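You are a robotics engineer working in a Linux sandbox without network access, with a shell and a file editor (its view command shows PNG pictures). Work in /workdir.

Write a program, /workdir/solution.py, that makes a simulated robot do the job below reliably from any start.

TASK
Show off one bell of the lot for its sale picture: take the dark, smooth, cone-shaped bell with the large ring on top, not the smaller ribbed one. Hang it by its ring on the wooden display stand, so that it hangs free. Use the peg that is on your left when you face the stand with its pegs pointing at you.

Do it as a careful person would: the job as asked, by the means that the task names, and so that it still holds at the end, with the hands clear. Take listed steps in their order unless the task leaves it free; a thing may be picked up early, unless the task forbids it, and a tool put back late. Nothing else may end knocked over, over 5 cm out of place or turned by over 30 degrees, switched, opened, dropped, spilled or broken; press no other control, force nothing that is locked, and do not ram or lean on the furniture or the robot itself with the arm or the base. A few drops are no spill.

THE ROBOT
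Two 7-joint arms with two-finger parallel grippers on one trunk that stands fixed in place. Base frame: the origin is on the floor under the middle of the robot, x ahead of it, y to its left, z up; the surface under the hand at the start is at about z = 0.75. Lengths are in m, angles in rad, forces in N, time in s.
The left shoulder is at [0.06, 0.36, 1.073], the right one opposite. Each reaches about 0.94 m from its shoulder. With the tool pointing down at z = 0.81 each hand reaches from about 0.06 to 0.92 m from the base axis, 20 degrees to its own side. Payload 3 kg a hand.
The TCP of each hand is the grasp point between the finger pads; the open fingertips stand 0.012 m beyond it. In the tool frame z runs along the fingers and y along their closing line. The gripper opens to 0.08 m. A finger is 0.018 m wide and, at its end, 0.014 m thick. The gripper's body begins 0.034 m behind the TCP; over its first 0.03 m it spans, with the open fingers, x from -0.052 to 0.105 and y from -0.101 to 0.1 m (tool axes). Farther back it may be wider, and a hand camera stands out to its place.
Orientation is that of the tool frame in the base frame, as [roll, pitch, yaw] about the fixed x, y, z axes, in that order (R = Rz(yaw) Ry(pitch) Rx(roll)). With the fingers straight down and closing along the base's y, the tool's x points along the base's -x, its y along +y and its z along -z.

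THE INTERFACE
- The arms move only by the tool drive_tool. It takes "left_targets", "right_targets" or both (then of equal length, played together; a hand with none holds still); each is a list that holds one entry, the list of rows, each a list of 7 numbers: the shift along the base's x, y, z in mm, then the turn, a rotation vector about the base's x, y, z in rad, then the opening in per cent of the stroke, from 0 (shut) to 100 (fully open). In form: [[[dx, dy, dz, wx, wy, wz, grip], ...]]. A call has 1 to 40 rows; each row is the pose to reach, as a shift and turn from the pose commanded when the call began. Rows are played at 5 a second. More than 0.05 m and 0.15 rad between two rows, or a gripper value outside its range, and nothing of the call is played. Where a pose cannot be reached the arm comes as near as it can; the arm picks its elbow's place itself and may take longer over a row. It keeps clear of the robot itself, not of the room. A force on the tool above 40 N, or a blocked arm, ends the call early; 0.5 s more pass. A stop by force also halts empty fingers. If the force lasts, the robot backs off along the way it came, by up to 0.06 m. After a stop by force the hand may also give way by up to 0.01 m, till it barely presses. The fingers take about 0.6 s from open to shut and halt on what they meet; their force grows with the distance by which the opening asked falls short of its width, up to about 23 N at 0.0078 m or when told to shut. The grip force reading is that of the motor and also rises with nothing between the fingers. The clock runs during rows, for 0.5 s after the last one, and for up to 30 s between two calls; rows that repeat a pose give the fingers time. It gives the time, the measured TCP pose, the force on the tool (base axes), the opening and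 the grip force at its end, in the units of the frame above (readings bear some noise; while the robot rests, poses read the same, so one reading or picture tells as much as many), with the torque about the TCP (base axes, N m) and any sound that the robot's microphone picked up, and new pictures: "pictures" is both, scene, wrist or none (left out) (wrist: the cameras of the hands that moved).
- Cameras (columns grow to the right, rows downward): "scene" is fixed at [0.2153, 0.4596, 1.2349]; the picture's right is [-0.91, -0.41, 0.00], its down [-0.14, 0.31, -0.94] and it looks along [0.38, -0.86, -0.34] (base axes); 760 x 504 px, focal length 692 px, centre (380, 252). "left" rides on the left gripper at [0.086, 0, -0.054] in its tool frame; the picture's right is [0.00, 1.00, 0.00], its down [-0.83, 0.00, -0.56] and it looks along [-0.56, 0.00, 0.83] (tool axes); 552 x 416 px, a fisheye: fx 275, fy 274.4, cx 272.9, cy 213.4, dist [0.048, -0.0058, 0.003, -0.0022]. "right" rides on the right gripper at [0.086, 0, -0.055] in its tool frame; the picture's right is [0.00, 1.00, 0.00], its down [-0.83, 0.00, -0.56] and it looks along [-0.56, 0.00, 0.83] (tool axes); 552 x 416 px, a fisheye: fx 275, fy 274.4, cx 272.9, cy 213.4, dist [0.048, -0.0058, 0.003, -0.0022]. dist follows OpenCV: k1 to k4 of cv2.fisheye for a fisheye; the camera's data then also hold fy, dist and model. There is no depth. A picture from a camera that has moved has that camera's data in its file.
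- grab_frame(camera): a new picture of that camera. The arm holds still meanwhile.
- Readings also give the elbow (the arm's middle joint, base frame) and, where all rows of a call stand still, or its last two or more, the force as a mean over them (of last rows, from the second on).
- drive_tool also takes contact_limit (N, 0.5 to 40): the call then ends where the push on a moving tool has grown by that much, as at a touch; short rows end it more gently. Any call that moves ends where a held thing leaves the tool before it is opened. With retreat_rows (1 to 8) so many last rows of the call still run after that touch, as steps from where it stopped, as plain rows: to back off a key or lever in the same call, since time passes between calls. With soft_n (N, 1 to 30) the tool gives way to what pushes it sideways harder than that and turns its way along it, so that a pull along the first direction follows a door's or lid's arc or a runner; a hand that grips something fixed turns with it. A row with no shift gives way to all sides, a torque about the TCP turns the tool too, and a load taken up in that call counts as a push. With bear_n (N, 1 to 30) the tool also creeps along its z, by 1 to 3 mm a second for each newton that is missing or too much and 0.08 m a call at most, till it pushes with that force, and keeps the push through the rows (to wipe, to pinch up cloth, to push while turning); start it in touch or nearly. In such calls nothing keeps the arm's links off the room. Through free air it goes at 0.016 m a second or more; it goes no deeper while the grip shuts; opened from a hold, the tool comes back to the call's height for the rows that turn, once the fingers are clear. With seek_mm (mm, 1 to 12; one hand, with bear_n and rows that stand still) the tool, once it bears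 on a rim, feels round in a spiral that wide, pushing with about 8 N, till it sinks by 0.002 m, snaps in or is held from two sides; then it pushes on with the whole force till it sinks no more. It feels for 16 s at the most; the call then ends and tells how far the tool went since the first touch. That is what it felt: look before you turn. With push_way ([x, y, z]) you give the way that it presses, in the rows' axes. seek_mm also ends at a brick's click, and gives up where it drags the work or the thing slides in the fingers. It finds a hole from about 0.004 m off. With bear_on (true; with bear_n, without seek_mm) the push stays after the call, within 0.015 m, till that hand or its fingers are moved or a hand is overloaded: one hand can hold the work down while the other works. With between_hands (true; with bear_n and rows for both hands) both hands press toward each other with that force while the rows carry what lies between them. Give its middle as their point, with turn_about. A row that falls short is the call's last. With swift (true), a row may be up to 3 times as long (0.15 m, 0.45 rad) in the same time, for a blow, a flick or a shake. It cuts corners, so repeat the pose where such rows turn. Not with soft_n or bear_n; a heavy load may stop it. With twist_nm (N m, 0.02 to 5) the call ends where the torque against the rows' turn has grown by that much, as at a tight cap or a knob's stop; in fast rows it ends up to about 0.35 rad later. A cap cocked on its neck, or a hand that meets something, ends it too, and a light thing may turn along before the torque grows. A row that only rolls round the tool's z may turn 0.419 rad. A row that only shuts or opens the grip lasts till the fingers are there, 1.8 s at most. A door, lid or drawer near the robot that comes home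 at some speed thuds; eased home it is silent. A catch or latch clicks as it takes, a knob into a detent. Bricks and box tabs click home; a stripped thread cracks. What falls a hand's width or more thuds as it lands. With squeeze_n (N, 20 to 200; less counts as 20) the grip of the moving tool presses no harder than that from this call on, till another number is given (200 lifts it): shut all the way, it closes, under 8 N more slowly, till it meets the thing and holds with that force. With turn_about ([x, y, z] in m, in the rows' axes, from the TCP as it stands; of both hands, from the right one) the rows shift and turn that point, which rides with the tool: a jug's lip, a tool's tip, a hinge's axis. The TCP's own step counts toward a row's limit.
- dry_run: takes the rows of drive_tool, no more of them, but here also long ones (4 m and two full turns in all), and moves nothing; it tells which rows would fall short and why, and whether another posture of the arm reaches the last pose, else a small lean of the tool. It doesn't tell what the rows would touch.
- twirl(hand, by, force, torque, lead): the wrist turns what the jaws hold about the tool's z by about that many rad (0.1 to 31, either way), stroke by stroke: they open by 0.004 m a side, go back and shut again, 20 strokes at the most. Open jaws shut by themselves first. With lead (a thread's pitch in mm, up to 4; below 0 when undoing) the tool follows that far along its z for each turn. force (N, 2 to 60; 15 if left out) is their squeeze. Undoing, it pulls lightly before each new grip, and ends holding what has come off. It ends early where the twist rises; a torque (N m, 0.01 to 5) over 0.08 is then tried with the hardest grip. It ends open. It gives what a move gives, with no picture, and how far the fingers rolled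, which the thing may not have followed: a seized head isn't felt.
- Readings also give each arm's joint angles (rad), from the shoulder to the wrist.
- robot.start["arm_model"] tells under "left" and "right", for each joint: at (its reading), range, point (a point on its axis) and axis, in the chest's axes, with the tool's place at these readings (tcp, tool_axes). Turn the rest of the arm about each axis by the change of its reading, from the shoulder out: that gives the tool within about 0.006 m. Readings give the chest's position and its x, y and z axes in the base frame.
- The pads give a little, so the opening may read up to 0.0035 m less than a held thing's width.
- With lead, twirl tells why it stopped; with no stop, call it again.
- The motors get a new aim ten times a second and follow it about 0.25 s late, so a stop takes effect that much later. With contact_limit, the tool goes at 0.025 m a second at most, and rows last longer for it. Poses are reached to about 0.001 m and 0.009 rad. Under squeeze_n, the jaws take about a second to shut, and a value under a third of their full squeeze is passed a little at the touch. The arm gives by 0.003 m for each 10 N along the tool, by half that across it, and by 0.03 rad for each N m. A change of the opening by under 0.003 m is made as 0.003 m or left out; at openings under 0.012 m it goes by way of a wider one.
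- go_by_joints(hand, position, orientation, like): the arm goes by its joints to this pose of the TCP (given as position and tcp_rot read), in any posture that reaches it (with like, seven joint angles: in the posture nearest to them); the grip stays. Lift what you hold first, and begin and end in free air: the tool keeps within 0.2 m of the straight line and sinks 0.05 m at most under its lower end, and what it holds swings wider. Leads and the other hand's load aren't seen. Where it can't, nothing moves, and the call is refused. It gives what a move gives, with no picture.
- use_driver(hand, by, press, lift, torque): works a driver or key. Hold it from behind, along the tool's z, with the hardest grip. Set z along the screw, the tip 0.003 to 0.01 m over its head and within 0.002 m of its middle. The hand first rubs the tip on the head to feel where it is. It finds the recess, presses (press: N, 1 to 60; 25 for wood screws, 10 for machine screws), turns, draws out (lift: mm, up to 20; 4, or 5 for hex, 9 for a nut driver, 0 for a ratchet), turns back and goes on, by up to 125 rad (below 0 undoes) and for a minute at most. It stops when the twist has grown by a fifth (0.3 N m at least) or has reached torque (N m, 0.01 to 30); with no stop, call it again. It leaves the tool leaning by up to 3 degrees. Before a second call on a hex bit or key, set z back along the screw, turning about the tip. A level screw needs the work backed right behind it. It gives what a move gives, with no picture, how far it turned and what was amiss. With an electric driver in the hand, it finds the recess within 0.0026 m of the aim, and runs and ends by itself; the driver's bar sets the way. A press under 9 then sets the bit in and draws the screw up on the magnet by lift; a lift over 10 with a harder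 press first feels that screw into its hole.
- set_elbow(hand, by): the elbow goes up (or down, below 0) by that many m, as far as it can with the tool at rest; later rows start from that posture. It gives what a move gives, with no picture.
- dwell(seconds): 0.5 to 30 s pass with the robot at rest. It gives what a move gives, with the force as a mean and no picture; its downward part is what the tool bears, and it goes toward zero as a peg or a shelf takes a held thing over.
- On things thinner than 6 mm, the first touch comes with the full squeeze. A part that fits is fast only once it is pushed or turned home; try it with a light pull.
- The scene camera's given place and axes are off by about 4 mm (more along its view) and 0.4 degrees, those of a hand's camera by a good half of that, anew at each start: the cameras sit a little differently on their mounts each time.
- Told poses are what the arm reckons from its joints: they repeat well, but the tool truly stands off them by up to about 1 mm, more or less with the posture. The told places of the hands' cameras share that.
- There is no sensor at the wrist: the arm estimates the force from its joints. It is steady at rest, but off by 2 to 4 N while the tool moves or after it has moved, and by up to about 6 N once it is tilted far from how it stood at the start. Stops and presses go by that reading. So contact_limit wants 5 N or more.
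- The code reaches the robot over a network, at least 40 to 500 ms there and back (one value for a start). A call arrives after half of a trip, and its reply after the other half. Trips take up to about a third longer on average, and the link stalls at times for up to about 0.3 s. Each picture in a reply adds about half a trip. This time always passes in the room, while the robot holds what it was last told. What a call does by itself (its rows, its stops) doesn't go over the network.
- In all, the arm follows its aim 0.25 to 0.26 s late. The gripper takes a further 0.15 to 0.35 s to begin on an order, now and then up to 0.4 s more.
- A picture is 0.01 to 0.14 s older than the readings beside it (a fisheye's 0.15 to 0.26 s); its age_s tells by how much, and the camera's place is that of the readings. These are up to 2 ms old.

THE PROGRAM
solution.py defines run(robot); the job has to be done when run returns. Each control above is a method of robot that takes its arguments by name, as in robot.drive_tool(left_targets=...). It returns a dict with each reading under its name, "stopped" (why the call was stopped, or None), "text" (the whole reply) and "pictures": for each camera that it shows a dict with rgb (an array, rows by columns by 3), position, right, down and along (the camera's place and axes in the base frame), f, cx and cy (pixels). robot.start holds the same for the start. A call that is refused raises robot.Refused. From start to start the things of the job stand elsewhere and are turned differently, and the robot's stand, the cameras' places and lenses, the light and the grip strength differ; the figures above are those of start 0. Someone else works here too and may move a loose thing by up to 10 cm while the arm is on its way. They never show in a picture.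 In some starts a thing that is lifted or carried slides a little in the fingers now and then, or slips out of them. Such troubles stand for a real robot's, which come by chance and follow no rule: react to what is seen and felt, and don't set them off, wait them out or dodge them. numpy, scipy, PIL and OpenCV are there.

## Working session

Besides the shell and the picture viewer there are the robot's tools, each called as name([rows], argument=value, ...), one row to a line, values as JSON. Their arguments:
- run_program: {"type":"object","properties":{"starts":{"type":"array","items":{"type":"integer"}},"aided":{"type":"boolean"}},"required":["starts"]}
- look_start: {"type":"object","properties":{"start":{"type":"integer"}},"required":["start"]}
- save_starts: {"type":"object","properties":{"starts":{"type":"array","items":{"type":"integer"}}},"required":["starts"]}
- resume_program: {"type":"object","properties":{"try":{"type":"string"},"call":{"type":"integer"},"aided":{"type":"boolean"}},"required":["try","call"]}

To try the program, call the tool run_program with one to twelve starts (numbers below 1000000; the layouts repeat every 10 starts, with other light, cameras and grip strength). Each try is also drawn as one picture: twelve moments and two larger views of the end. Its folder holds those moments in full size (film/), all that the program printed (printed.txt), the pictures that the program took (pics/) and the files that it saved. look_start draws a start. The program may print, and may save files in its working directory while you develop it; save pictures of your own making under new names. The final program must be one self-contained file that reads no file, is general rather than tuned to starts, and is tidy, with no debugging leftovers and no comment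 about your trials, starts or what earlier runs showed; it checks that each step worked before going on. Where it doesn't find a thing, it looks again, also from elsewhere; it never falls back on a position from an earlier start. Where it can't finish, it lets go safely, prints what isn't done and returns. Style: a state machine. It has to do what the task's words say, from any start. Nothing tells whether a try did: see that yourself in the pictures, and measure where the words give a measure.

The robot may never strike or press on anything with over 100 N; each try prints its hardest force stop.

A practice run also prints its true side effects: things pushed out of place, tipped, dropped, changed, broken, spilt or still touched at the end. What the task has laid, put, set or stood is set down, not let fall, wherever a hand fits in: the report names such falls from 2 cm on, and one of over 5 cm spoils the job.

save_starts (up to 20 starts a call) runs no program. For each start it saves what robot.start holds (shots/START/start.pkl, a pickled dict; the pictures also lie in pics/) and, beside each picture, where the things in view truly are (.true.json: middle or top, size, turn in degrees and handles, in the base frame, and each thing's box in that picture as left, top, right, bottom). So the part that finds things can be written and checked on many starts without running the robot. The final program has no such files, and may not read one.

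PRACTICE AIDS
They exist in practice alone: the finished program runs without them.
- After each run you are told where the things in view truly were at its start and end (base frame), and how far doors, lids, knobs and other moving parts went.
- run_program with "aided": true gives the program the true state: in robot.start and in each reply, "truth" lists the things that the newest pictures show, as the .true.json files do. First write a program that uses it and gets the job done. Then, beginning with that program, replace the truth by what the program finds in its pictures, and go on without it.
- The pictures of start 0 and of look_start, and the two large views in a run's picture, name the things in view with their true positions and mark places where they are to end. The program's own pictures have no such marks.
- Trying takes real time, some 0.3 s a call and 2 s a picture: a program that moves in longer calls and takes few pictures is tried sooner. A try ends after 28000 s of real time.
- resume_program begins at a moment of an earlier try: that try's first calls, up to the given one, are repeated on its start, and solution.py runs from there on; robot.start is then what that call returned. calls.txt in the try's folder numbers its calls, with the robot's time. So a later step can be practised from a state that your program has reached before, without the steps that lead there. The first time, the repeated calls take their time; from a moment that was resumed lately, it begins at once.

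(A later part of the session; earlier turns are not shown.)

```bash
cd /workdir && cat build.sh && wc -l parts/*.py dev/*.py && cat parts/10_head.py parts/20_shapes.py parts/30_view.py
```

```text
#!/bin/sh
# build.sh [extra dev files...]: parts (+ extras) -> solution.py
cd /workdir && cat parts/*.py "$@" > solution.py && python -m py_compile solution.py && rm -rf __pycache__ && wc -l solution.py
    95 parts/10_head.py
   147 parts/20_shapes.py
   172 parts/30_view.py
   150 parts/40_find.py
    92 parts/50_map.py
   204 parts/60_arm.py
   355 parts/70_plan.py
   444 parts/80_job.py
    35 dev/base.py
    42 dev/cam.py
     7 dev/exp_elbow.py
     8 dev/exp_grip.py
    87 dev/exp_hang.py
    96 dev/exp_slip.py
    22 dev/exp_survey.py
    29 dev/hooks.py
    16 dev/mont.py
    14 dev/moved.py
    12 dev/summ.py
    46 dev/trace.py
    64 dev/util.py
  2137 total
"""Hang the ring-top bell by its ring on the left peg of the display stand.

The hand cameras fit outline models of the bell and the stand, and carve a
height map of everything else. The ring is pinched edge to edge, which leaves
its hole free, and is threaded onto the peg. A bell that lies on its side is
first taken by its rim and stood up. Lengths are in m, angles in rad.
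"""
import contextlib
import functools
import itertools
import math
from collections import namedtuple
from enum import Enum, auto

import cv2
import numpy as np
from scipy import ndimage
from scipy.interpolate import PchipInterpolator
from scipy.spatial.transform import Rotation

TABLE_Z = 0.75
FREE_Z = 1.04                         # a tool at this height clears all that is on the table
WORK_LO = np.array([0.14, -0.90])     # the part of the table that is mapped
WORK_HI = np.array([1.24, 0.90])
STROKE = 0.08                         # the gripper's full opening
FINGERTIP = 0.012                     # how far the fingertips stand beyond the TCP
LEAST_HELD_WIDTH = 0.0012
X, Y, Z = np.eye(3)


# ---------------------------------------------------------------- geometry

def unit(v):
    return v / (np.linalg.norm(v, axis=-1, keepdims=True) + 1e-12)


def turn(vector):
    """The rotation matrix of a rotation vector."""
    return cv2.Rodrigues(np.asarray(vector, float))[0]


def turn_vector(matrix):
    return Rotation.from_matrix(matrix).as_rotvec()


def angle_between(a, b):
    return math.acos(float(np.clip(unit(a) @ unit(b), -1, 1)))


class Pose:
    """A rigid placement: origin p, and axes in the columns of R."""

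    def __init__(self, p=(0, 0, 0), R=np.eye(3)):
        self.p = np.array(p, float)
        self.R = np.array(R, float)

    def __matmul__(self, other):
        return Pose(self.apply(other.p), self.R @ other.R)

    def apply(self, points):
        return points @ self.R.T + self.p

    def local(self, points):
        return (points - self.p) @ self.R

    def inverse(self):
        return Pose(-self.p @ self.R, self.R.T)

    def shifted(self, shift):
        return Pose(self.p + shift, self.R)

    def turned(self, vector, about):
        R = turn(vector)
        return Pose(about + R @ (self.p - about), R @ self.R)


def rays_hit_boxes(eye, rays, boxes, length=np.inf):
    """Which rays from eye pass through any of the boxes (low and high corner) within length."""
    inverse = 1 / np.where(np.abs(rays) < 1e-9, 1e-9, rays)
    hit = np.zeros(rays.shape[:-1], bool)
    for low, high in boxes:
        a, b = (low - eye) * inverse, (high - eye) * inverse
        hit |= np.maximum(np.minimum(a, b).max(-1), 0) < np.minimum(np.maximum(a, b).min(-1), length)
    return hit


def distance_to_boxes(points, boxes):
    """Signed distance from each point to the nearest box."""
    best = np.full(points.shape[:-1], np.inf)
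    for low, high in boxes:
        d = np.maximum(low - points, points - high)
        best = np.minimum(best, np.linalg.norm(np.maximum(d, 0), axis=-1) + np.minimum(d.max(-1), 0))
    return best


# ------------------------------------------------------------------ shapes

class Shape:
    """A solid given by grids of surface points with normals, of which outlines are taken."""

    def __init__(self, patches, spacing):
        """patches: (part number, points, normals). Outline points lie about spacing apart."""
        points, normals, parts, links = [], [], [], []
        for part, grid, grid_normals in patches:
            index = sum(map(len, points)) + np.arange(grid.size // 3).reshape(grid.shape[:2])
            links += [np.stack(pair, -1).reshape(-1, 2)
                      for pair in ((index[:-1], index[1:]), (index[:, :-1], index[:, 1:]))]
            points.append(grid.reshape(-1, 3))
            normals.append(np.broadcast_to(grid_normals, grid.shape).reshape(-1, 3))
            parts.append(np.full(index.size, part))
        self.points, self.normals, self.parts, self.links = map(np.concatenate, (points, normals, parts, links))
        keys = np.c_[np.floor(self.points / spacing), np.round(self.normals * 0.8), self.parts]
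        self.cells = np.unique(keys.astype(int), axis=0, return_inverse=True)[1].ravel()

    def outline(self, eye, gap):
        """Points, outward normals and part numbers of the outline seen from eye.

        A point counts only where the background shows at gap outside it.
        """
        slant = np.einsum("ij,ij->i", self.points - eye, self.normals)
        links = self.links[slant[self.links[:, 0]] * slant[self.links[:, 1]] < 0]
        a, b = links[np.unique(self.cells[links[:, 0]], return_index=True)[1]].T
        share = (slant[a] / (slant[a] - slant[b]))[:, None]
        points = self.points[a] + share * (self.points[b] - self.points[a])
        normals = unit(self.normals[a] + share * (self.normals[b] - self.normals[a]))
        clear = ~self.blocks(eye, points + gap * normals)
        return points[clear], normals[clear], self.parts[a][clear]


class Bell(Shape):
    """Origin in the middle of the mouth, z toward the ring, x through the ring's hole."""

    CONE, RING, HOLE = range(3)
    HEIGHTS = np.array([0, 0.5, 1.5, 3, 6, 9, 12, 16, 20, 25, 29, 33]) / 1000
    RADII = np.array([13.6, 14.2, 14.5, 14.4, 13.2, 11.2, 9.2, 7.0, 5.3, 3.7, 2.6, 1.6]) / 1000
    RING_MIDDLE = np.array([0, 0, 0.0396])
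    RING_RADIUS = 0.0060
    WIRE_RADIUS = 0.0013
    RIM_MIDDLE = np.array([0, 0, 0.002])
    BODY_MIDDLE = np.array([0, 0, 0.009])
    LYING_TILT = math.radians(107)

    def __init__(self):
        profile = PchipInterpolator(self.HEIGHTS, self.RADII)
        z = np.r_[np.linspace(0, 0.006, 8, endpoint=False), np.linspace(0.006, self.HEIGHTS[-1], 20)]
        lip = np.linspace(-1.55, -math.atan(profile(0, 1)), 3, endpoint=False)
        rise = np.r_[lip, -np.arctan(profile(z, 1))][:, None, None]
        z = np.r_[np.zeros_like(lip), z][:, None, None]
        a = np.linspace(0, 2 * math.pi, 57)[:, None]
        out = np.cos(a) * X + np.sin(a) * Y
        patches = [(self.CONE, profile(z) * out + z * Z, np.cos(rise) * out + np.sin(rise) * Z)]
        out = np.cos(a[::2]) * Y + np.sin(a[::2]) * Z
        half = np.linspace(-1.5, 1.5, 7)[:, None, None]
        for part, side in ((self.RING, 1), (self.HOLE, -1)):
            normals = side * np.cos(half) * out + np.sin(half) * X
            patches.append((part, self.RING_MIDDLE + self.RING_RADIUS * out + self.WIRE_RADIUS * normals, normals))
        super().__init__(patches, 0.0016)

    def distance(self, points):
        """Approximate signed distance to the bell."""
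        x, y, z = np.moveaxis(points, -1, 0)
        side = 0.9 * (np.hypot(x, y) - np.interp(z, self.HEIGHTS, self.RADII))
        cone = np.maximum(side, np.maximum(-z, z - self.HEIGHTS[-1]))
        ring = np.hypot(np.hypot(y, z - self.RING_MIDDLE[2]) - self.RING_RADIUS, x) - self.WIRE_RADIUS
        return np.minimum(cone, ring)

    def blocks(self, eye, targets):
        """Which lines of sight from eye through the targets meet the bell."""
        rays = unit(targets - eye)
        steps = (rays @ (0.02 * Z - eye))[:, None] + np.arange(-0.027, 0.0271, 0.0018)
        return (self.distance(eye + steps[..., None] * rays[:, None]) < 0).any(1)

    def upright(self, spot, yaw):
        return Pose(spot, turn(yaw * Z))

    def lying(self, spot, heading):
        """On its rim and ring, with its body over spot and its ring toward heading."""
        R = turn(heading * Z) @ turn(self.LYING_TILT * Y)
        return Pose(spot - R @ self.BODY_MIDDLE * [1, 1, 0] - (self.points @ R[2]).min() * Z, R)


class Stand(Shape):
    """Origin under the middle of the base, x along the bar; the pegs point along -y."""

    BASE, POST, BAR = range(3)
    BOXES = np.array([[[-0.080, -0.050, 0.000], [0.080, 0.050, 0.017]],
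                      [[-0.008, 0.023, 0.017], [0.008, 0.037, 0.178]],
                      [[-0.080, 0.023, 0.178], [0.080, 0.037, 0.198]]])
    BEVEL = 0.0028
    # Who faces the pegs looks along +y, and so has -x on the left.
    PEG_ROOT = np.array([-0.050, 0.0230, 0.1872])
    PEG_TIP = np.array([-0.050, -0.0263, 0.1922])
    PEG_RADIUS = 0.0011
    PEG_BOXES = np.array([[[x - 0.002, -0.027, 0.185], [x + 0.002, 0.023, 0.194]] for x in (-0.05, 0.05)])
    SOLIDS = np.vstack([BOXES, PEG_BOXES])

    def __init__(self):
        patches = []
        arc = np.linspace(0, math.pi / 2, 5)[:, None, None]
        for part, (low, high) in enumerate(self.BOXES):
            middle, half = (low + high) / 2, (high - low) / 2 - self.BEVEL
            for k, si, sj in itertools.product(range(3), (-1, 1), (-1, 1)):
                along, a, b = np.roll(np.eye(3), -k, axis=0)
                steps = np.linspace(-1, 1, int(half[k] / 0.002) + 2)[:, None] * half[k] * along
                normals = np.cos(arc) * si * a + np.sin(arc) * sj * b
                patches.append((part, middle + half * (si * a + sj * b) + steps + self.BEVEL * normals, normals))
        super().__init__(patches, 0.004)

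    def blocks(self, eye, targets):
        """Which lines of sight from eye through the targets meet the stand."""
        return rays_hit_boxes(eye, targets - eye, self.BOXES + [[0.001], [-0.001]])

    def peg_point(self, depth):
        """The point of the left peg's axis at that depth from its tip toward the bar."""
        return self.PEG_TIP + np.multiply.outer(depth, unit(self.PEG_ROOT - self.PEG_TIP))


BELL = Bell()
STAND = Stand()


def finger_boxes(width):
    """Both fingers as boxes in the tool frame."""
    boxes = []
    for half_x, inner, outer, low, high in ((0.009, 0.0, 0.015, -0.008, 0.012),
                                            (0.010, 0.006, 0.021, -0.020, -0.008),
                                            (0.011, 0.002, 0.027, -0.034, -0.020)):
        for side in (-1, 1):
            y = sorted([side * (width / 2 + inner), side * (width / 2 + outer)])
            boxes.append([[-half_x, y[0], low], [half_x, y[1], high]])
    return np.array(boxes)


PALM_BOXES = np.array([[[-0.018, -0.101, -0.056], [0.018, 0.101, -0.034]],
                       [[-0.027, -0.103, -0.102], [0.027, 0.103, -0.056]]])
FITTING_BOXES = np.array([[[-0.052, -0.017, -0.092], [-0.027, 0.017, -0.049]],     # box on the back
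                          [[0.027, -0.007, -0.092], [0.072, 0.007, -0.064]],       # camera strut
                          [[0.072, -0.014, -0.082], [0.109, 0.014, -0.044]],       # camera
                          [[-0.045, -0.045, -0.160], [0.045, 0.045, -0.102]],      # flange
                          [[0.000, -0.030, -0.140], [0.065, 0.030, -0.102]]])


# ---------------------------------------------------------------- pictures

class View:
    """A picture with its camera.

    mount is the camera's correction (shift and turn in its own axes); all
    views of one camera share it. tool and width tell where the fingers are.
    """

    def __init__(self, picture, mount, tool=None, width=0.0):
        u, _, vt = np.linalg.svd(np.array([picture["right"], picture["down"], picture["along"]], float).T)
        self.told = Pose(picture["position"], u @ vt)
        self.mount, self.tool, self.width = mount, tool, width
        self.focal = np.array([picture["f"], picture.get("fy", picture["f"])], float)
        self.middle = np.array([picture["cx"], picture["cy"]], float) - 0.5
        self.dist = np.array(picture["dist"], float) if picture.get("model") == "fisheye" else None
        rgb = picture["rgb"].astype(np.float32)
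        self.size = np.array(rgb.shape[1::-1])
        self.usable = self.usable_pixels()
        self.rgb = rgb / self.table_white(rgb)
        self.grey = self.rgb @ np.float32([0.5, 0.35, 0.15])
        red, green, blue = np.moveaxis(cv2.GaussianBlur(self.rgb, (0, 0), 0.9), -1, 0)
        light = (red + green + blue) / 3
        redness = (red - green) / (light + 0.05)
        self.wood = ramp(redness, 0.05, 0.13) * ramp(light, 0.70, 0.55) * ramp(green - blue, 0.14, 0.08)
        self.dark = ramp(self.grey, 0.55, 0.25) * (1 - 0.8 * ramp(red - green, 0.03, 0.07))
        self.brass = np.minimum(red, green * 1.15) - blue
        self.bare = self.bare_depth()

    @property
    def camera(self):
        return self.told @ Pose(self.mount[:3], turn(self.mount[3:]))

    def project(self, points):
        q = self.camera.local(points)
        side = np.hypot(q[..., 0], q[..., 1]) + 1e-12
        angle = np.minimum(np.arctan2(side, q[..., 2]), 1.45)
        if self.dist is None:
            radius = np.tan(angle)
        else:
            radius = angle * np.polyval(np.r_[self.dist[::-1], 1], angle * angle)
        return q[..., :2] * (radius / side)[..., None] * self.focal + self.middle

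    def sample(self, image, pixels, outside=0.0):
        """Interpolated values of image at the pixels."""
        return ndimage.map_coordinates(image, [pixels[..., 1], pixels[..., 0]], order=1, cval=outside,
                                       output=np.float32)

    def lookup(self, image, pixels):
        """Values of image at the nearest pixels; the picture's rim stands for all beyond it."""
        index = np.clip(pixels + 0.5, 0, self.size - 1).astype(np.int32)
        return image[index[..., 1], index[..., 0]]

    def usable_pixels(self):
        """Pixels that show the room, not the lens's dark corners or the hand itself."""
        columns, rows = self.size
        mask = np.zeros((rows, columns), np.uint8)
        mask[2:-2, 2:-2] = 1
        if self.tool is None:
            return mask > 0
        u, v = np.meshgrid(np.arange(columns), np.arange(rows))
        mask[np.hypot((u - self.middle[0]) / self.focal[0], (v - self.middle[1]) / self.focal[1]) > 1.08] = 0
        room = mask.copy()
        for box in finger_boxes(self.width):
            corners = np.array(list(itertools.product(*box.T)))
            cv2.fillConvexPoly(mask, cv2.convexHull(self.project(self.tool.apply(corners)).astype(np.int32)), 0)
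        brim = np.array([[-0.017, y, -0.034] for y in np.linspace(-0.11, 0.11, 23)])
        brim = self.project(self.tool.apply(brim))
        below = [[brim[-1, 0], 2 * rows], [brim[0, 0], 2 * rows]]
        cv2.fillPoly(mask, [np.vstack([brim, below]).astype(np.int32)], 0)
        return (cv2.erode(mask, np.ones((7, 7), np.uint8)) & room) > 0

    def bare_depth(self):
        """How many pixels each pixel lies within the bare white table; highlights don't count."""
        rgb = cv2.blur(self.rgb, (3, 3))
        grey = cv2.GaussianBlur(self.grey, (0, 0), 0.6)
        white = (grey > 0.62) & (np.ptp(rgb, axis=-1) < 0.075 * rgb.mean(-1))
        white &= grey > 0.88 * cv2.morphologyEx(grey, cv2.MORPH_CLOSE, disc(3))
        return cv2.distanceTransform(cv2.morphologyEx(np.uint8(white), cv2.MORPH_OPEN, disc(2)), cv2.DIST_L2, 3)

    def table_white(self, rgb):
        """The colour of the white table in this picture."""
        pixels = rgb[::3, ::3][self.usable[::3, ::3]]
        light = pixels.min(1)
        low, high = np.percentile(light, [60, 90])
        return np.maximum(np.median(pixels[(light >= low) & (light <= high)], axis=0), 20)


def disc(radius):
    return np.uint8(np.hypot(*np.mgrid[-radius:radius + 1, -radius:radius + 1]) <= radius + 0.3)


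def ramp(value, zero, one):
    return np.clip((value - zero) / (one - zero), 0, 1)


# ----------------------------------------------------------- outline fitting

Edges = namedtuple("Edges", "points normals scale offset strength parts")
Fit = namedtuple("Fit", "pose support seen")


def find_edges(view, shape, pose, reach, hidden=None):
    """Seek the step from dark to lighter across the shape's outline, within reach pixels."""
    eye = view.camera.p
    pixel = np.linalg.norm(pose.p - eye) / view.focal[0]
    points, normals, parts = shape.outline(pose.local(eye), max(0.0008, 1.2 * pixel))
    points, normals = pose.apply(points), normals @ pose.R.T
    keep = view.lookup(view.usable, view.project(points))
    if hidden is not None:
        keep &= ~hidden(view, points)
    points, normals, parts = points[keep], normals[keep], parts[keep]
    scale = view.focal[0] / np.linalg.norm(points - eye, axis=1)
    start = view.project(points)
    across = view.project(points + normals / scale[:, None]) - start
    steps = np.arange(-reach - 1.5, reach + 1.6, 0.5)
    line = view.sample(view.grey, start[:, None] + steps[:, None] * across[:, None], 0.5)
    rise, inside, steps = line[:, 4:] - line[:, :-4], line[:, :-4], steps[2:-2]
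    contrast = rise / (inside + 0.15)
    peak = (rise[:, 1:-1] >= rise[:, 2:]) & (rise[:, 1:-1] > rise[:, :-2])
    merit = peak * np.minimum(contrast[:, 1:-1], 1.0) * np.exp(-0.5 * (steps[1:-1] / reach) ** 2)
    rows, best = np.arange(len(points)), merit.argmax(1) + 1
    before, top, after = rise[rows, best - 1], rise[rows, best], rise[rows, best + 1]
    offset = steps[best] + 0.25 * np.clip((after - before) / (2 * top - before - after + 1e-6), -1, 1)
    strength = ramp(contrast[rows, best], 0.08, 0.30) * (merit.max(1, initial=0) > 0)
    return Edges(points, normals, scale, offset, strength, parts)


def fit_pose(shape, pose, views, spread, reaches, hidden=None, calibrate=False):
    """Move a shape's pose onto its outline in the views.

    spread holds how far the pose is trusted: three shifts and three turns
    along the base's axes. With calibrate, the views' shared camera mount is
    corrected too. The result tells, for each part of the shape, the share of
    the visible outline that lies on an edge and the number of points seen.
    """
    start, mount, swell = pose, views[0].mount, 0.0
    mount_spread = np.array([0.003] * 3 + [0.005] * 3) if calibrate else np.full(6, 1e-9)
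    trust = 1 / np.r_[spread, mount_spread, 0.2] ** 2
    for reach in reaches:
        rows, offsets, weights = [], [], []
        for view in views:
            e, camera = find_edges(view, shape, pose, reach, hidden), view.camera
            rows.append(np.c_[e.normals, np.cross(e.points - pose.p, e.normals), -e.normals @ camera.R,
                              -np.cross(e.points - camera.p, e.normals) @ camera.R, 1 / e.scale]
                        * e.scale[:, None])
            offsets.append(e.offset - swell)
            weights.append(e.strength)
        rows, offsets, weights = np.vstack(rows), np.concatenate(offsets), np.concatenate(weights)
        drift = np.r_[pose.p - start.p, turn_vector(pose.R @ start.R.T), mount * calibrate, swell]
        step = np.zeros(13)
        for softness in (max(0.6, reach / 2), max(0.5, reach / 4), max(0.4, reach / 5)):
            w = weights / (1 + ((offsets - rows @ step) / softness) ** 2) / (2 * softness) ** 2
            step = np.linalg.solve(rows.T @ (rows * w[:, None]) + np.diag(trust),
                                   rows.T @ (w * offsets) - trust * drift)
        pose = Pose(pose.p + step[:3], turn(step[3:6]) @ pose.R)
        swell += step[12]
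        if calibrate:
            mount += step[6:12]
    return judge(shape, pose, views, hidden)


def judge(shape, pose, views, hidden=None):
    on_edge, seen = np.zeros(3), np.zeros(3)
    for view in views:
        e = find_edges(view, shape, pose, 2.5, hidden)
        allowed = np.maximum(1.0, 0.0007 * e.scale)
        on_edge += np.bincount(e.parts, e.strength * ramp(np.abs(e.offset) / allowed, 1.5, 0.8), 3)
        seen += np.bincount(e.parts, minlength=3)
    return Fit(pose, on_edge / np.maximum(seen, 1), seen)
```

```bash
cd /workdir && cat parts/40_find.py parts/50_map.py
```

```text
# ---------------------------------------------------------- finding things

def table_grid(cell):
    """Cell middles over the mapped part of the table, indexed by x, then y."""
    xs, ys = (np.arange(low + cell / 2, high, cell) for low, high in zip(WORK_LO, WORK_HI))
    return np.stack(np.meshgrid(xs, ys, [0.0], indexing="ij"), -1)[:, :, 0]


def mean_over_views(views, images, points, unseen):
    """The mean of the images at points, over the views that show them."""
    total, count = np.full(points.shape[:-1], 0.1 * unseen), np.full(points.shape[:-1], 0.1)
    for view, image in zip(views, images):
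        pixels = view.project(points)
        shown = view.lookup(view.usable, pixels)
        total += shown * view.lookup(image, pixels)
        count += shown
    return (total / count).astype(np.float32)


def peg_support(stand, views):
    """The share of the left peg along which some view shows a thin line of brass."""
    points = stand.apply(STAND.peg_point(np.linspace(0.003, 0.040, 12)))
    best = np.zeros(len(points))
    for view in views:
        across = unit(np.cross(points - view.camera.p, points[-1] - points[0]))
        pixels = view.project(points + np.multiply.outer(np.arange(-4, 5) / 1000, across))
        brass = view.sample(view.brass, pixels)
        ridge = brass[3:6].max(0) - np.maximum(brass[0], brass[-1])
        best = np.maximum(best, ramp(ridge, 0.02, 0.06) * view.lookup(view.usable, pixels[4]))
    return best.mean()


def stand_support(fit):
    return float(fit.support @ fit.seen / max(fit.seen.sum(), 60))


def find_stand(views):
    """Match the base and the bar to the wood in the views. Gives a rough Fit, or None."""
    cell = 0.005
    grid = table_grid(cell)
    base, bar = STAND.BOXES[STAND.BASE], STAND.BOXES[STAND.BAR]
    woods = [view.wood for view in views]
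    low = mean_over_views(views, woods, grid + (TABLE_Z + base[1, 2]) * Z, 0.3)
    high = mean_over_views(views, woods, grid + (TABLE_Z + bar[:, 2].mean()) * Z, 0.3)
    steps = np.arange(-24, 25) * cell
    around = np.stack(np.meshgrid(steps, steps, [0.0], indexing="ij"), -1)[:, :, 0]
    guesses = []
    for yaw in np.radians(np.arange(0, 360, 5)):
        score = 0
        for image, box in ((low, base), (high, bar)):
            distance = distance_to_boxes(around @ turn(yaw * Z) + box[:, 2].mean() * Z, [box])
            inside, outside = distance < 0, (distance > 0.008) & (distance < 0.025)
            score += cv2.filter2D(image, -1, np.float32(inside / inside.sum() - 0.7 * outside / outside.sum()))
        index = np.unravel_index(score.argmax(), score.shape)
        guesses.append((score[index], Pose(grid[index] + TABLE_Z * Z, turn(yaw * Z))))
    guesses.sort(key=lambda guess: -guess[0])
    fits = [fit_pose(STAND, pose, views, [0.01, 0.01, 0.003, 0.003, 0.003, 0.1], (8, 5, 3))
            for score, pose in guesses[:3] if score > 0.9]
    return max(fits, key=stand_support, default=None)


def behind_stand(stand):
    """A test for which points the stand hides from a view."""
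    def hidden(view, points):
        eye = stand.local(view.camera.p)
        return rays_hit_boxes(eye, stand.local(points) - eye, STAND.BOXES - [0, 0, 0.002], 1)
    return hidden


def bell_score(fit):
    """From 0 to 1: how well both the cone and its large ring are borne out."""
    cone = fit.support[BELL.CONE] * min(1, fit.seen[BELL.CONE] / 30)
    ring = fit.support[1:] @ fit.seen[1:] / max(fit.seen[1:].sum(), 12)
    return math.sqrt(cone * ring)


def held_score(fit):
    """Like bell_score, for a bell that is known to be near and whose ring may be hidden."""
    return float(fit.support @ fit.seen / max(fit.seen.sum(), 50))


def floor_under(points, stand):
    on_base = (np.abs(stand.local(points)[..., :2]) < STAND.BOXES[STAND.BASE, 1, :2]).all(-1)
    return TABLE_Z + on_base * STAND.BOXES[STAND.BASE, 1, 2]


def dark_spots(views, table):
    """Places on the table where something dark of about the bell's size is."""
    cell = 0.003
    grid = table_grid(cell)
    grid[..., 2] = floor_under(grid, table.stand)
    dark = mean_over_views(views, [view.dark for view in views], grid + 0.01 * Z, 0.0)
    radius = np.hypot(*np.mgrid[-8:9, -8:9]) * cell
    disc, band = np.float32(radius < 0.008), np.float32((radius > 0.019) & (radius < 0.025))
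    inner, outer = (cv2.filter2D(dark, -1, kernel / kernel.sum()) for kernel in (disc, band))
    merit = (inner - outer) * (inner > 0.45) * table.at(table.top, grid)
    peaks = (merit > 0.3) & (merit == ndimage.maximum_filter(merit, 5))
    return grid[peaks][np.argsort(-merit[peaks])][:30]


def views_of(point, views, hidden, count):
    """The nearest views that show point."""
    points = point + 0.012 * np.vstack([np.eye(3), -np.eye(3)])
    showing = [view for view in views
               if (view.lookup(view.usable, view.project(points)) & ~hidden(view, points)).mean() > 0.8]
    return sorted(showing, key=lambda view: np.linalg.norm(view.camera.p - point))[:count]


def match_outline(poses, shifts, views):
    """The bell's poses, each at the shift at which it matches the views best; the best first."""
    matches = []
    for pose in poses:
        score = np.zeros(len(shifts))
        for view in views:
            eye, middle = view.camera.p, pose.apply(BELL.BODY_MIDDLE)
            gap = max(0.0014, 1.3 * np.linalg.norm(middle - eye) / view.focal[0])
            points, normals, parts = BELL.outline(pose.local(eye), gap)
            inset = np.where(parts == BELL.CONE, gap, BELL.WIRE_RADIUS)[:, None]
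            moves = (view.project(middle + shifts) - view.project(middle))[:, None]
            inside, outside = (view.project(pose.apply(p)) + moves
                               for p in (points - inset * normals, points + gap * normals))
            shown = view.lookup(view.usable, outside)
            inside, outside = view.lookup(view.grey, inside), view.lookup(view.grey, outside)
            edge = ramp((outside - inside) / (inside + 0.15), 0.05, 0.7)
            score += np.where(shown, edge, 0.3).mean(1)
        matches.append((score.max(), pose.shifted(shifts[score.argmax()])))
    return [pose for _, pose in sorted(matches, key=lambda match: -match[0])]


def bell_at(spot, views, stand):
    """The best Fit of a standing or lying bell about a spot on the table, or None if it is out of view."""
    hidden = behind_stand(stand)
    views = views_of(spot + 0.012 * Z, views, hidden, 4)
    if not views:
        return None
    shifts = np.array([[x, y, 0] for x in range(-4, 5) for y in range(-4, 5)]) * 0.0018
    standing = [BELL.upright(spot, yaw) for yaw in np.radians(np.arange(0, 180, 30))]
    lying = [BELL.lying(spot, heading) for heading in np.radians(np.arange(0, 360, 15))]
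    fits = [fit_pose(BELL, pose, views, [0.004, 0.004, 0.002, tilt, tilt, 0.4], (3, 2.5, 2), hidden)
            for poses, tilt in ((standing, 0.03), (lying, 0.15))
            for pose in match_outline(poses, shifts, views[:2])[:2]]
    return max(fits, key=bell_score)


def bell_candidates(views, table):
    """Fits of the bell to all dark spots, the likeliest first."""
    fits = [bell_at(spot, views, table.stand) for spot in dark_spots(views, table)]
    return sorted((fit for fit in fits if fit), key=bell_score, reverse=True)


# -------------------------------------------------------------- height map

class TableMap:
    """The height of all that stands on the table but the stand and the bell.

    Space is free where a view looks through it onto the white table.
    """

    CELL = 0.004
    LAYERS = np.arange(0.003, 0.24, 0.005)
    VOTES = 9       # only so many of the newest views count, since things may be moved
    SLACK = 0.0032  # how far from a thing's outline a line of sight must pass
    WALL = 10.0

    def __init__(self, views, stand, bell=None):
        self.stand = stand
        self.grid = table_grid(self.CELL) + TABLE_Z * Z
        bare = mean_over_views(views, [view.bare > 0 for view in views], self.grid, 0.0) > 0.55
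        self.top = self.table_area(bare)
        rim = self.grid[self.top & ~ndimage.binary_erosion(self.top)]
        self.on_table = ndimage.binary_erosion(self.top, disc(4))
        heights = self.carve([(view, self.table_in_view(view, rim)) for view in views[::-1]], bell)
        self.room = ndimage.distance_transform_edt(self.on_table & bare & (heights == 0)) * self.CELL
        heights[~self.on_table & (self.grid[..., 0] > rim[:, 0].mean())] = self.LAYERS[-1]
        heights[self.grid[..., 0] > rim[:, 0].max() - 0.01] = self.WALL
        self.clutter = np.float32(np.where(heights > 0, TABLE_Z + heights, 0))
        self.skyline = np.float32(TABLE_Z + heights)
        inside = stand.local(self.grid)[..., :2]
        for low, high in STAND.SOLIDS:
            under = ((inside > low[:2] - self.CELL) & (inside < high[:2] + self.CELL)).all(-1)
            self.skyline[under] = np.maximum(self.skyline[under], TABLE_Z + high[2])
        self.grown = {}

    @staticmethod
    def table_area(bare):
        """The cells within the hull of the largest white area."""
        regions, _ = ndimage.label(ndimage.binary_opening(bare, disc(2)))
        largest = regions == 1 + np.bincount(regions[regions > 0] - 1).argmax()
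        hull = cv2.convexHull(np.argwhere(largest)[:, ::-1].astype(np.int32))
        return cv2.fillConvexPoly(np.zeros(bare.shape, np.uint8), hull, 1) > 0

    @staticmethod
    def table_in_view(view, rim):
        """The pixels whose lines of sight end on the table."""
        middle = rim.mean(0)
        rim = rim[np.argsort(np.arctan2(*(rim - middle).T[:2]))]
        mask = cv2.fillPoly(np.zeros(view.usable.shape, np.uint8), [view.project(rim).astype(np.int32)], 1)
        return view.usable & (mask > 0)

    def solid(self, points, evidence, bell):
        """Which of the points no view shows to be free."""
        left, votes = np.arange(len(points)), np.zeros(len(points), int)
        for view, on_table in evidence:
            pixels = view.project(points[left])
            counts = view.lookup(on_table, pixels) & (votes[left] < self.VOTES)
            votes[left] += counts
            pixel = np.linalg.norm(points[left] - view.camera.p, axis=1) / view.focal[0]
            left = left[~(counts & ((view.lookup(view.bare, pixels) - 0.5) * pixel > self.SLACK))]
        left = left[distance_to_boxes(self.stand.local(points[left]), STAND.SOLIDS) > 0.009]
        if bell is not None:
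            left = left[BELL.distance(bell.local(points[left])) > 0.006]
        solid = np.zeros(len(points), bool)
        solid[left] = True
        return solid

    def carve(self, evidence, bell):
        """Heights of the solid columns, with what overhangs beside them."""
        footed = np.zeros_like(self.on_table)
        footed[self.on_table] = self.solid(self.grid[self.on_table] + self.LAYERS[0] * Z, evidence, bell)
        near = ndimage.binary_dilation(footed, disc(4)) & self.on_table
        voxels = self.grid[near][:, None] + self.LAYERS[:, None] * Z
        solid = self.solid(voxels.reshape(-1, 3), evidence, bell).reshape(voxels.shape[:2])
        stacked = np.zeros(near.shape, np.float32)
        bridged = footed[near][:, None] & ndimage.maximum_filter1d(solid, 5)
        stacked[near] = ((np.logical_and.accumulate(bridged, 1) & solid) * self.LAYERS).max(1)
        solid &= self.LAYERS <= cv2.dilate(stacked, disc(4))[near][:, None]
        heights = np.zeros(near.shape)
        heights[near] = (solid * (self.LAYERS + 0.002)).max(1)
        return heights

    def at(self, image, points):
        index = np.clip((points[..., :2] - WORK_LO) / self.CELL, 0, np.array(image.shape) - 1).astype(int)
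        return image[index[..., 0], index[..., 1]]

    def above(self, points, aside, everything=False):
        """How high each point is above the clutter within aside of it, or above the stand and the table too."""
        key = round(aside / self.CELL), everything
        if key not in self.grown:
            self.grown[key] = cv2.dilate(self.skyline if everything else self.clutter, disc(key[0]))
        return points[..., 2] - self.at(self.grown[key], points)
```

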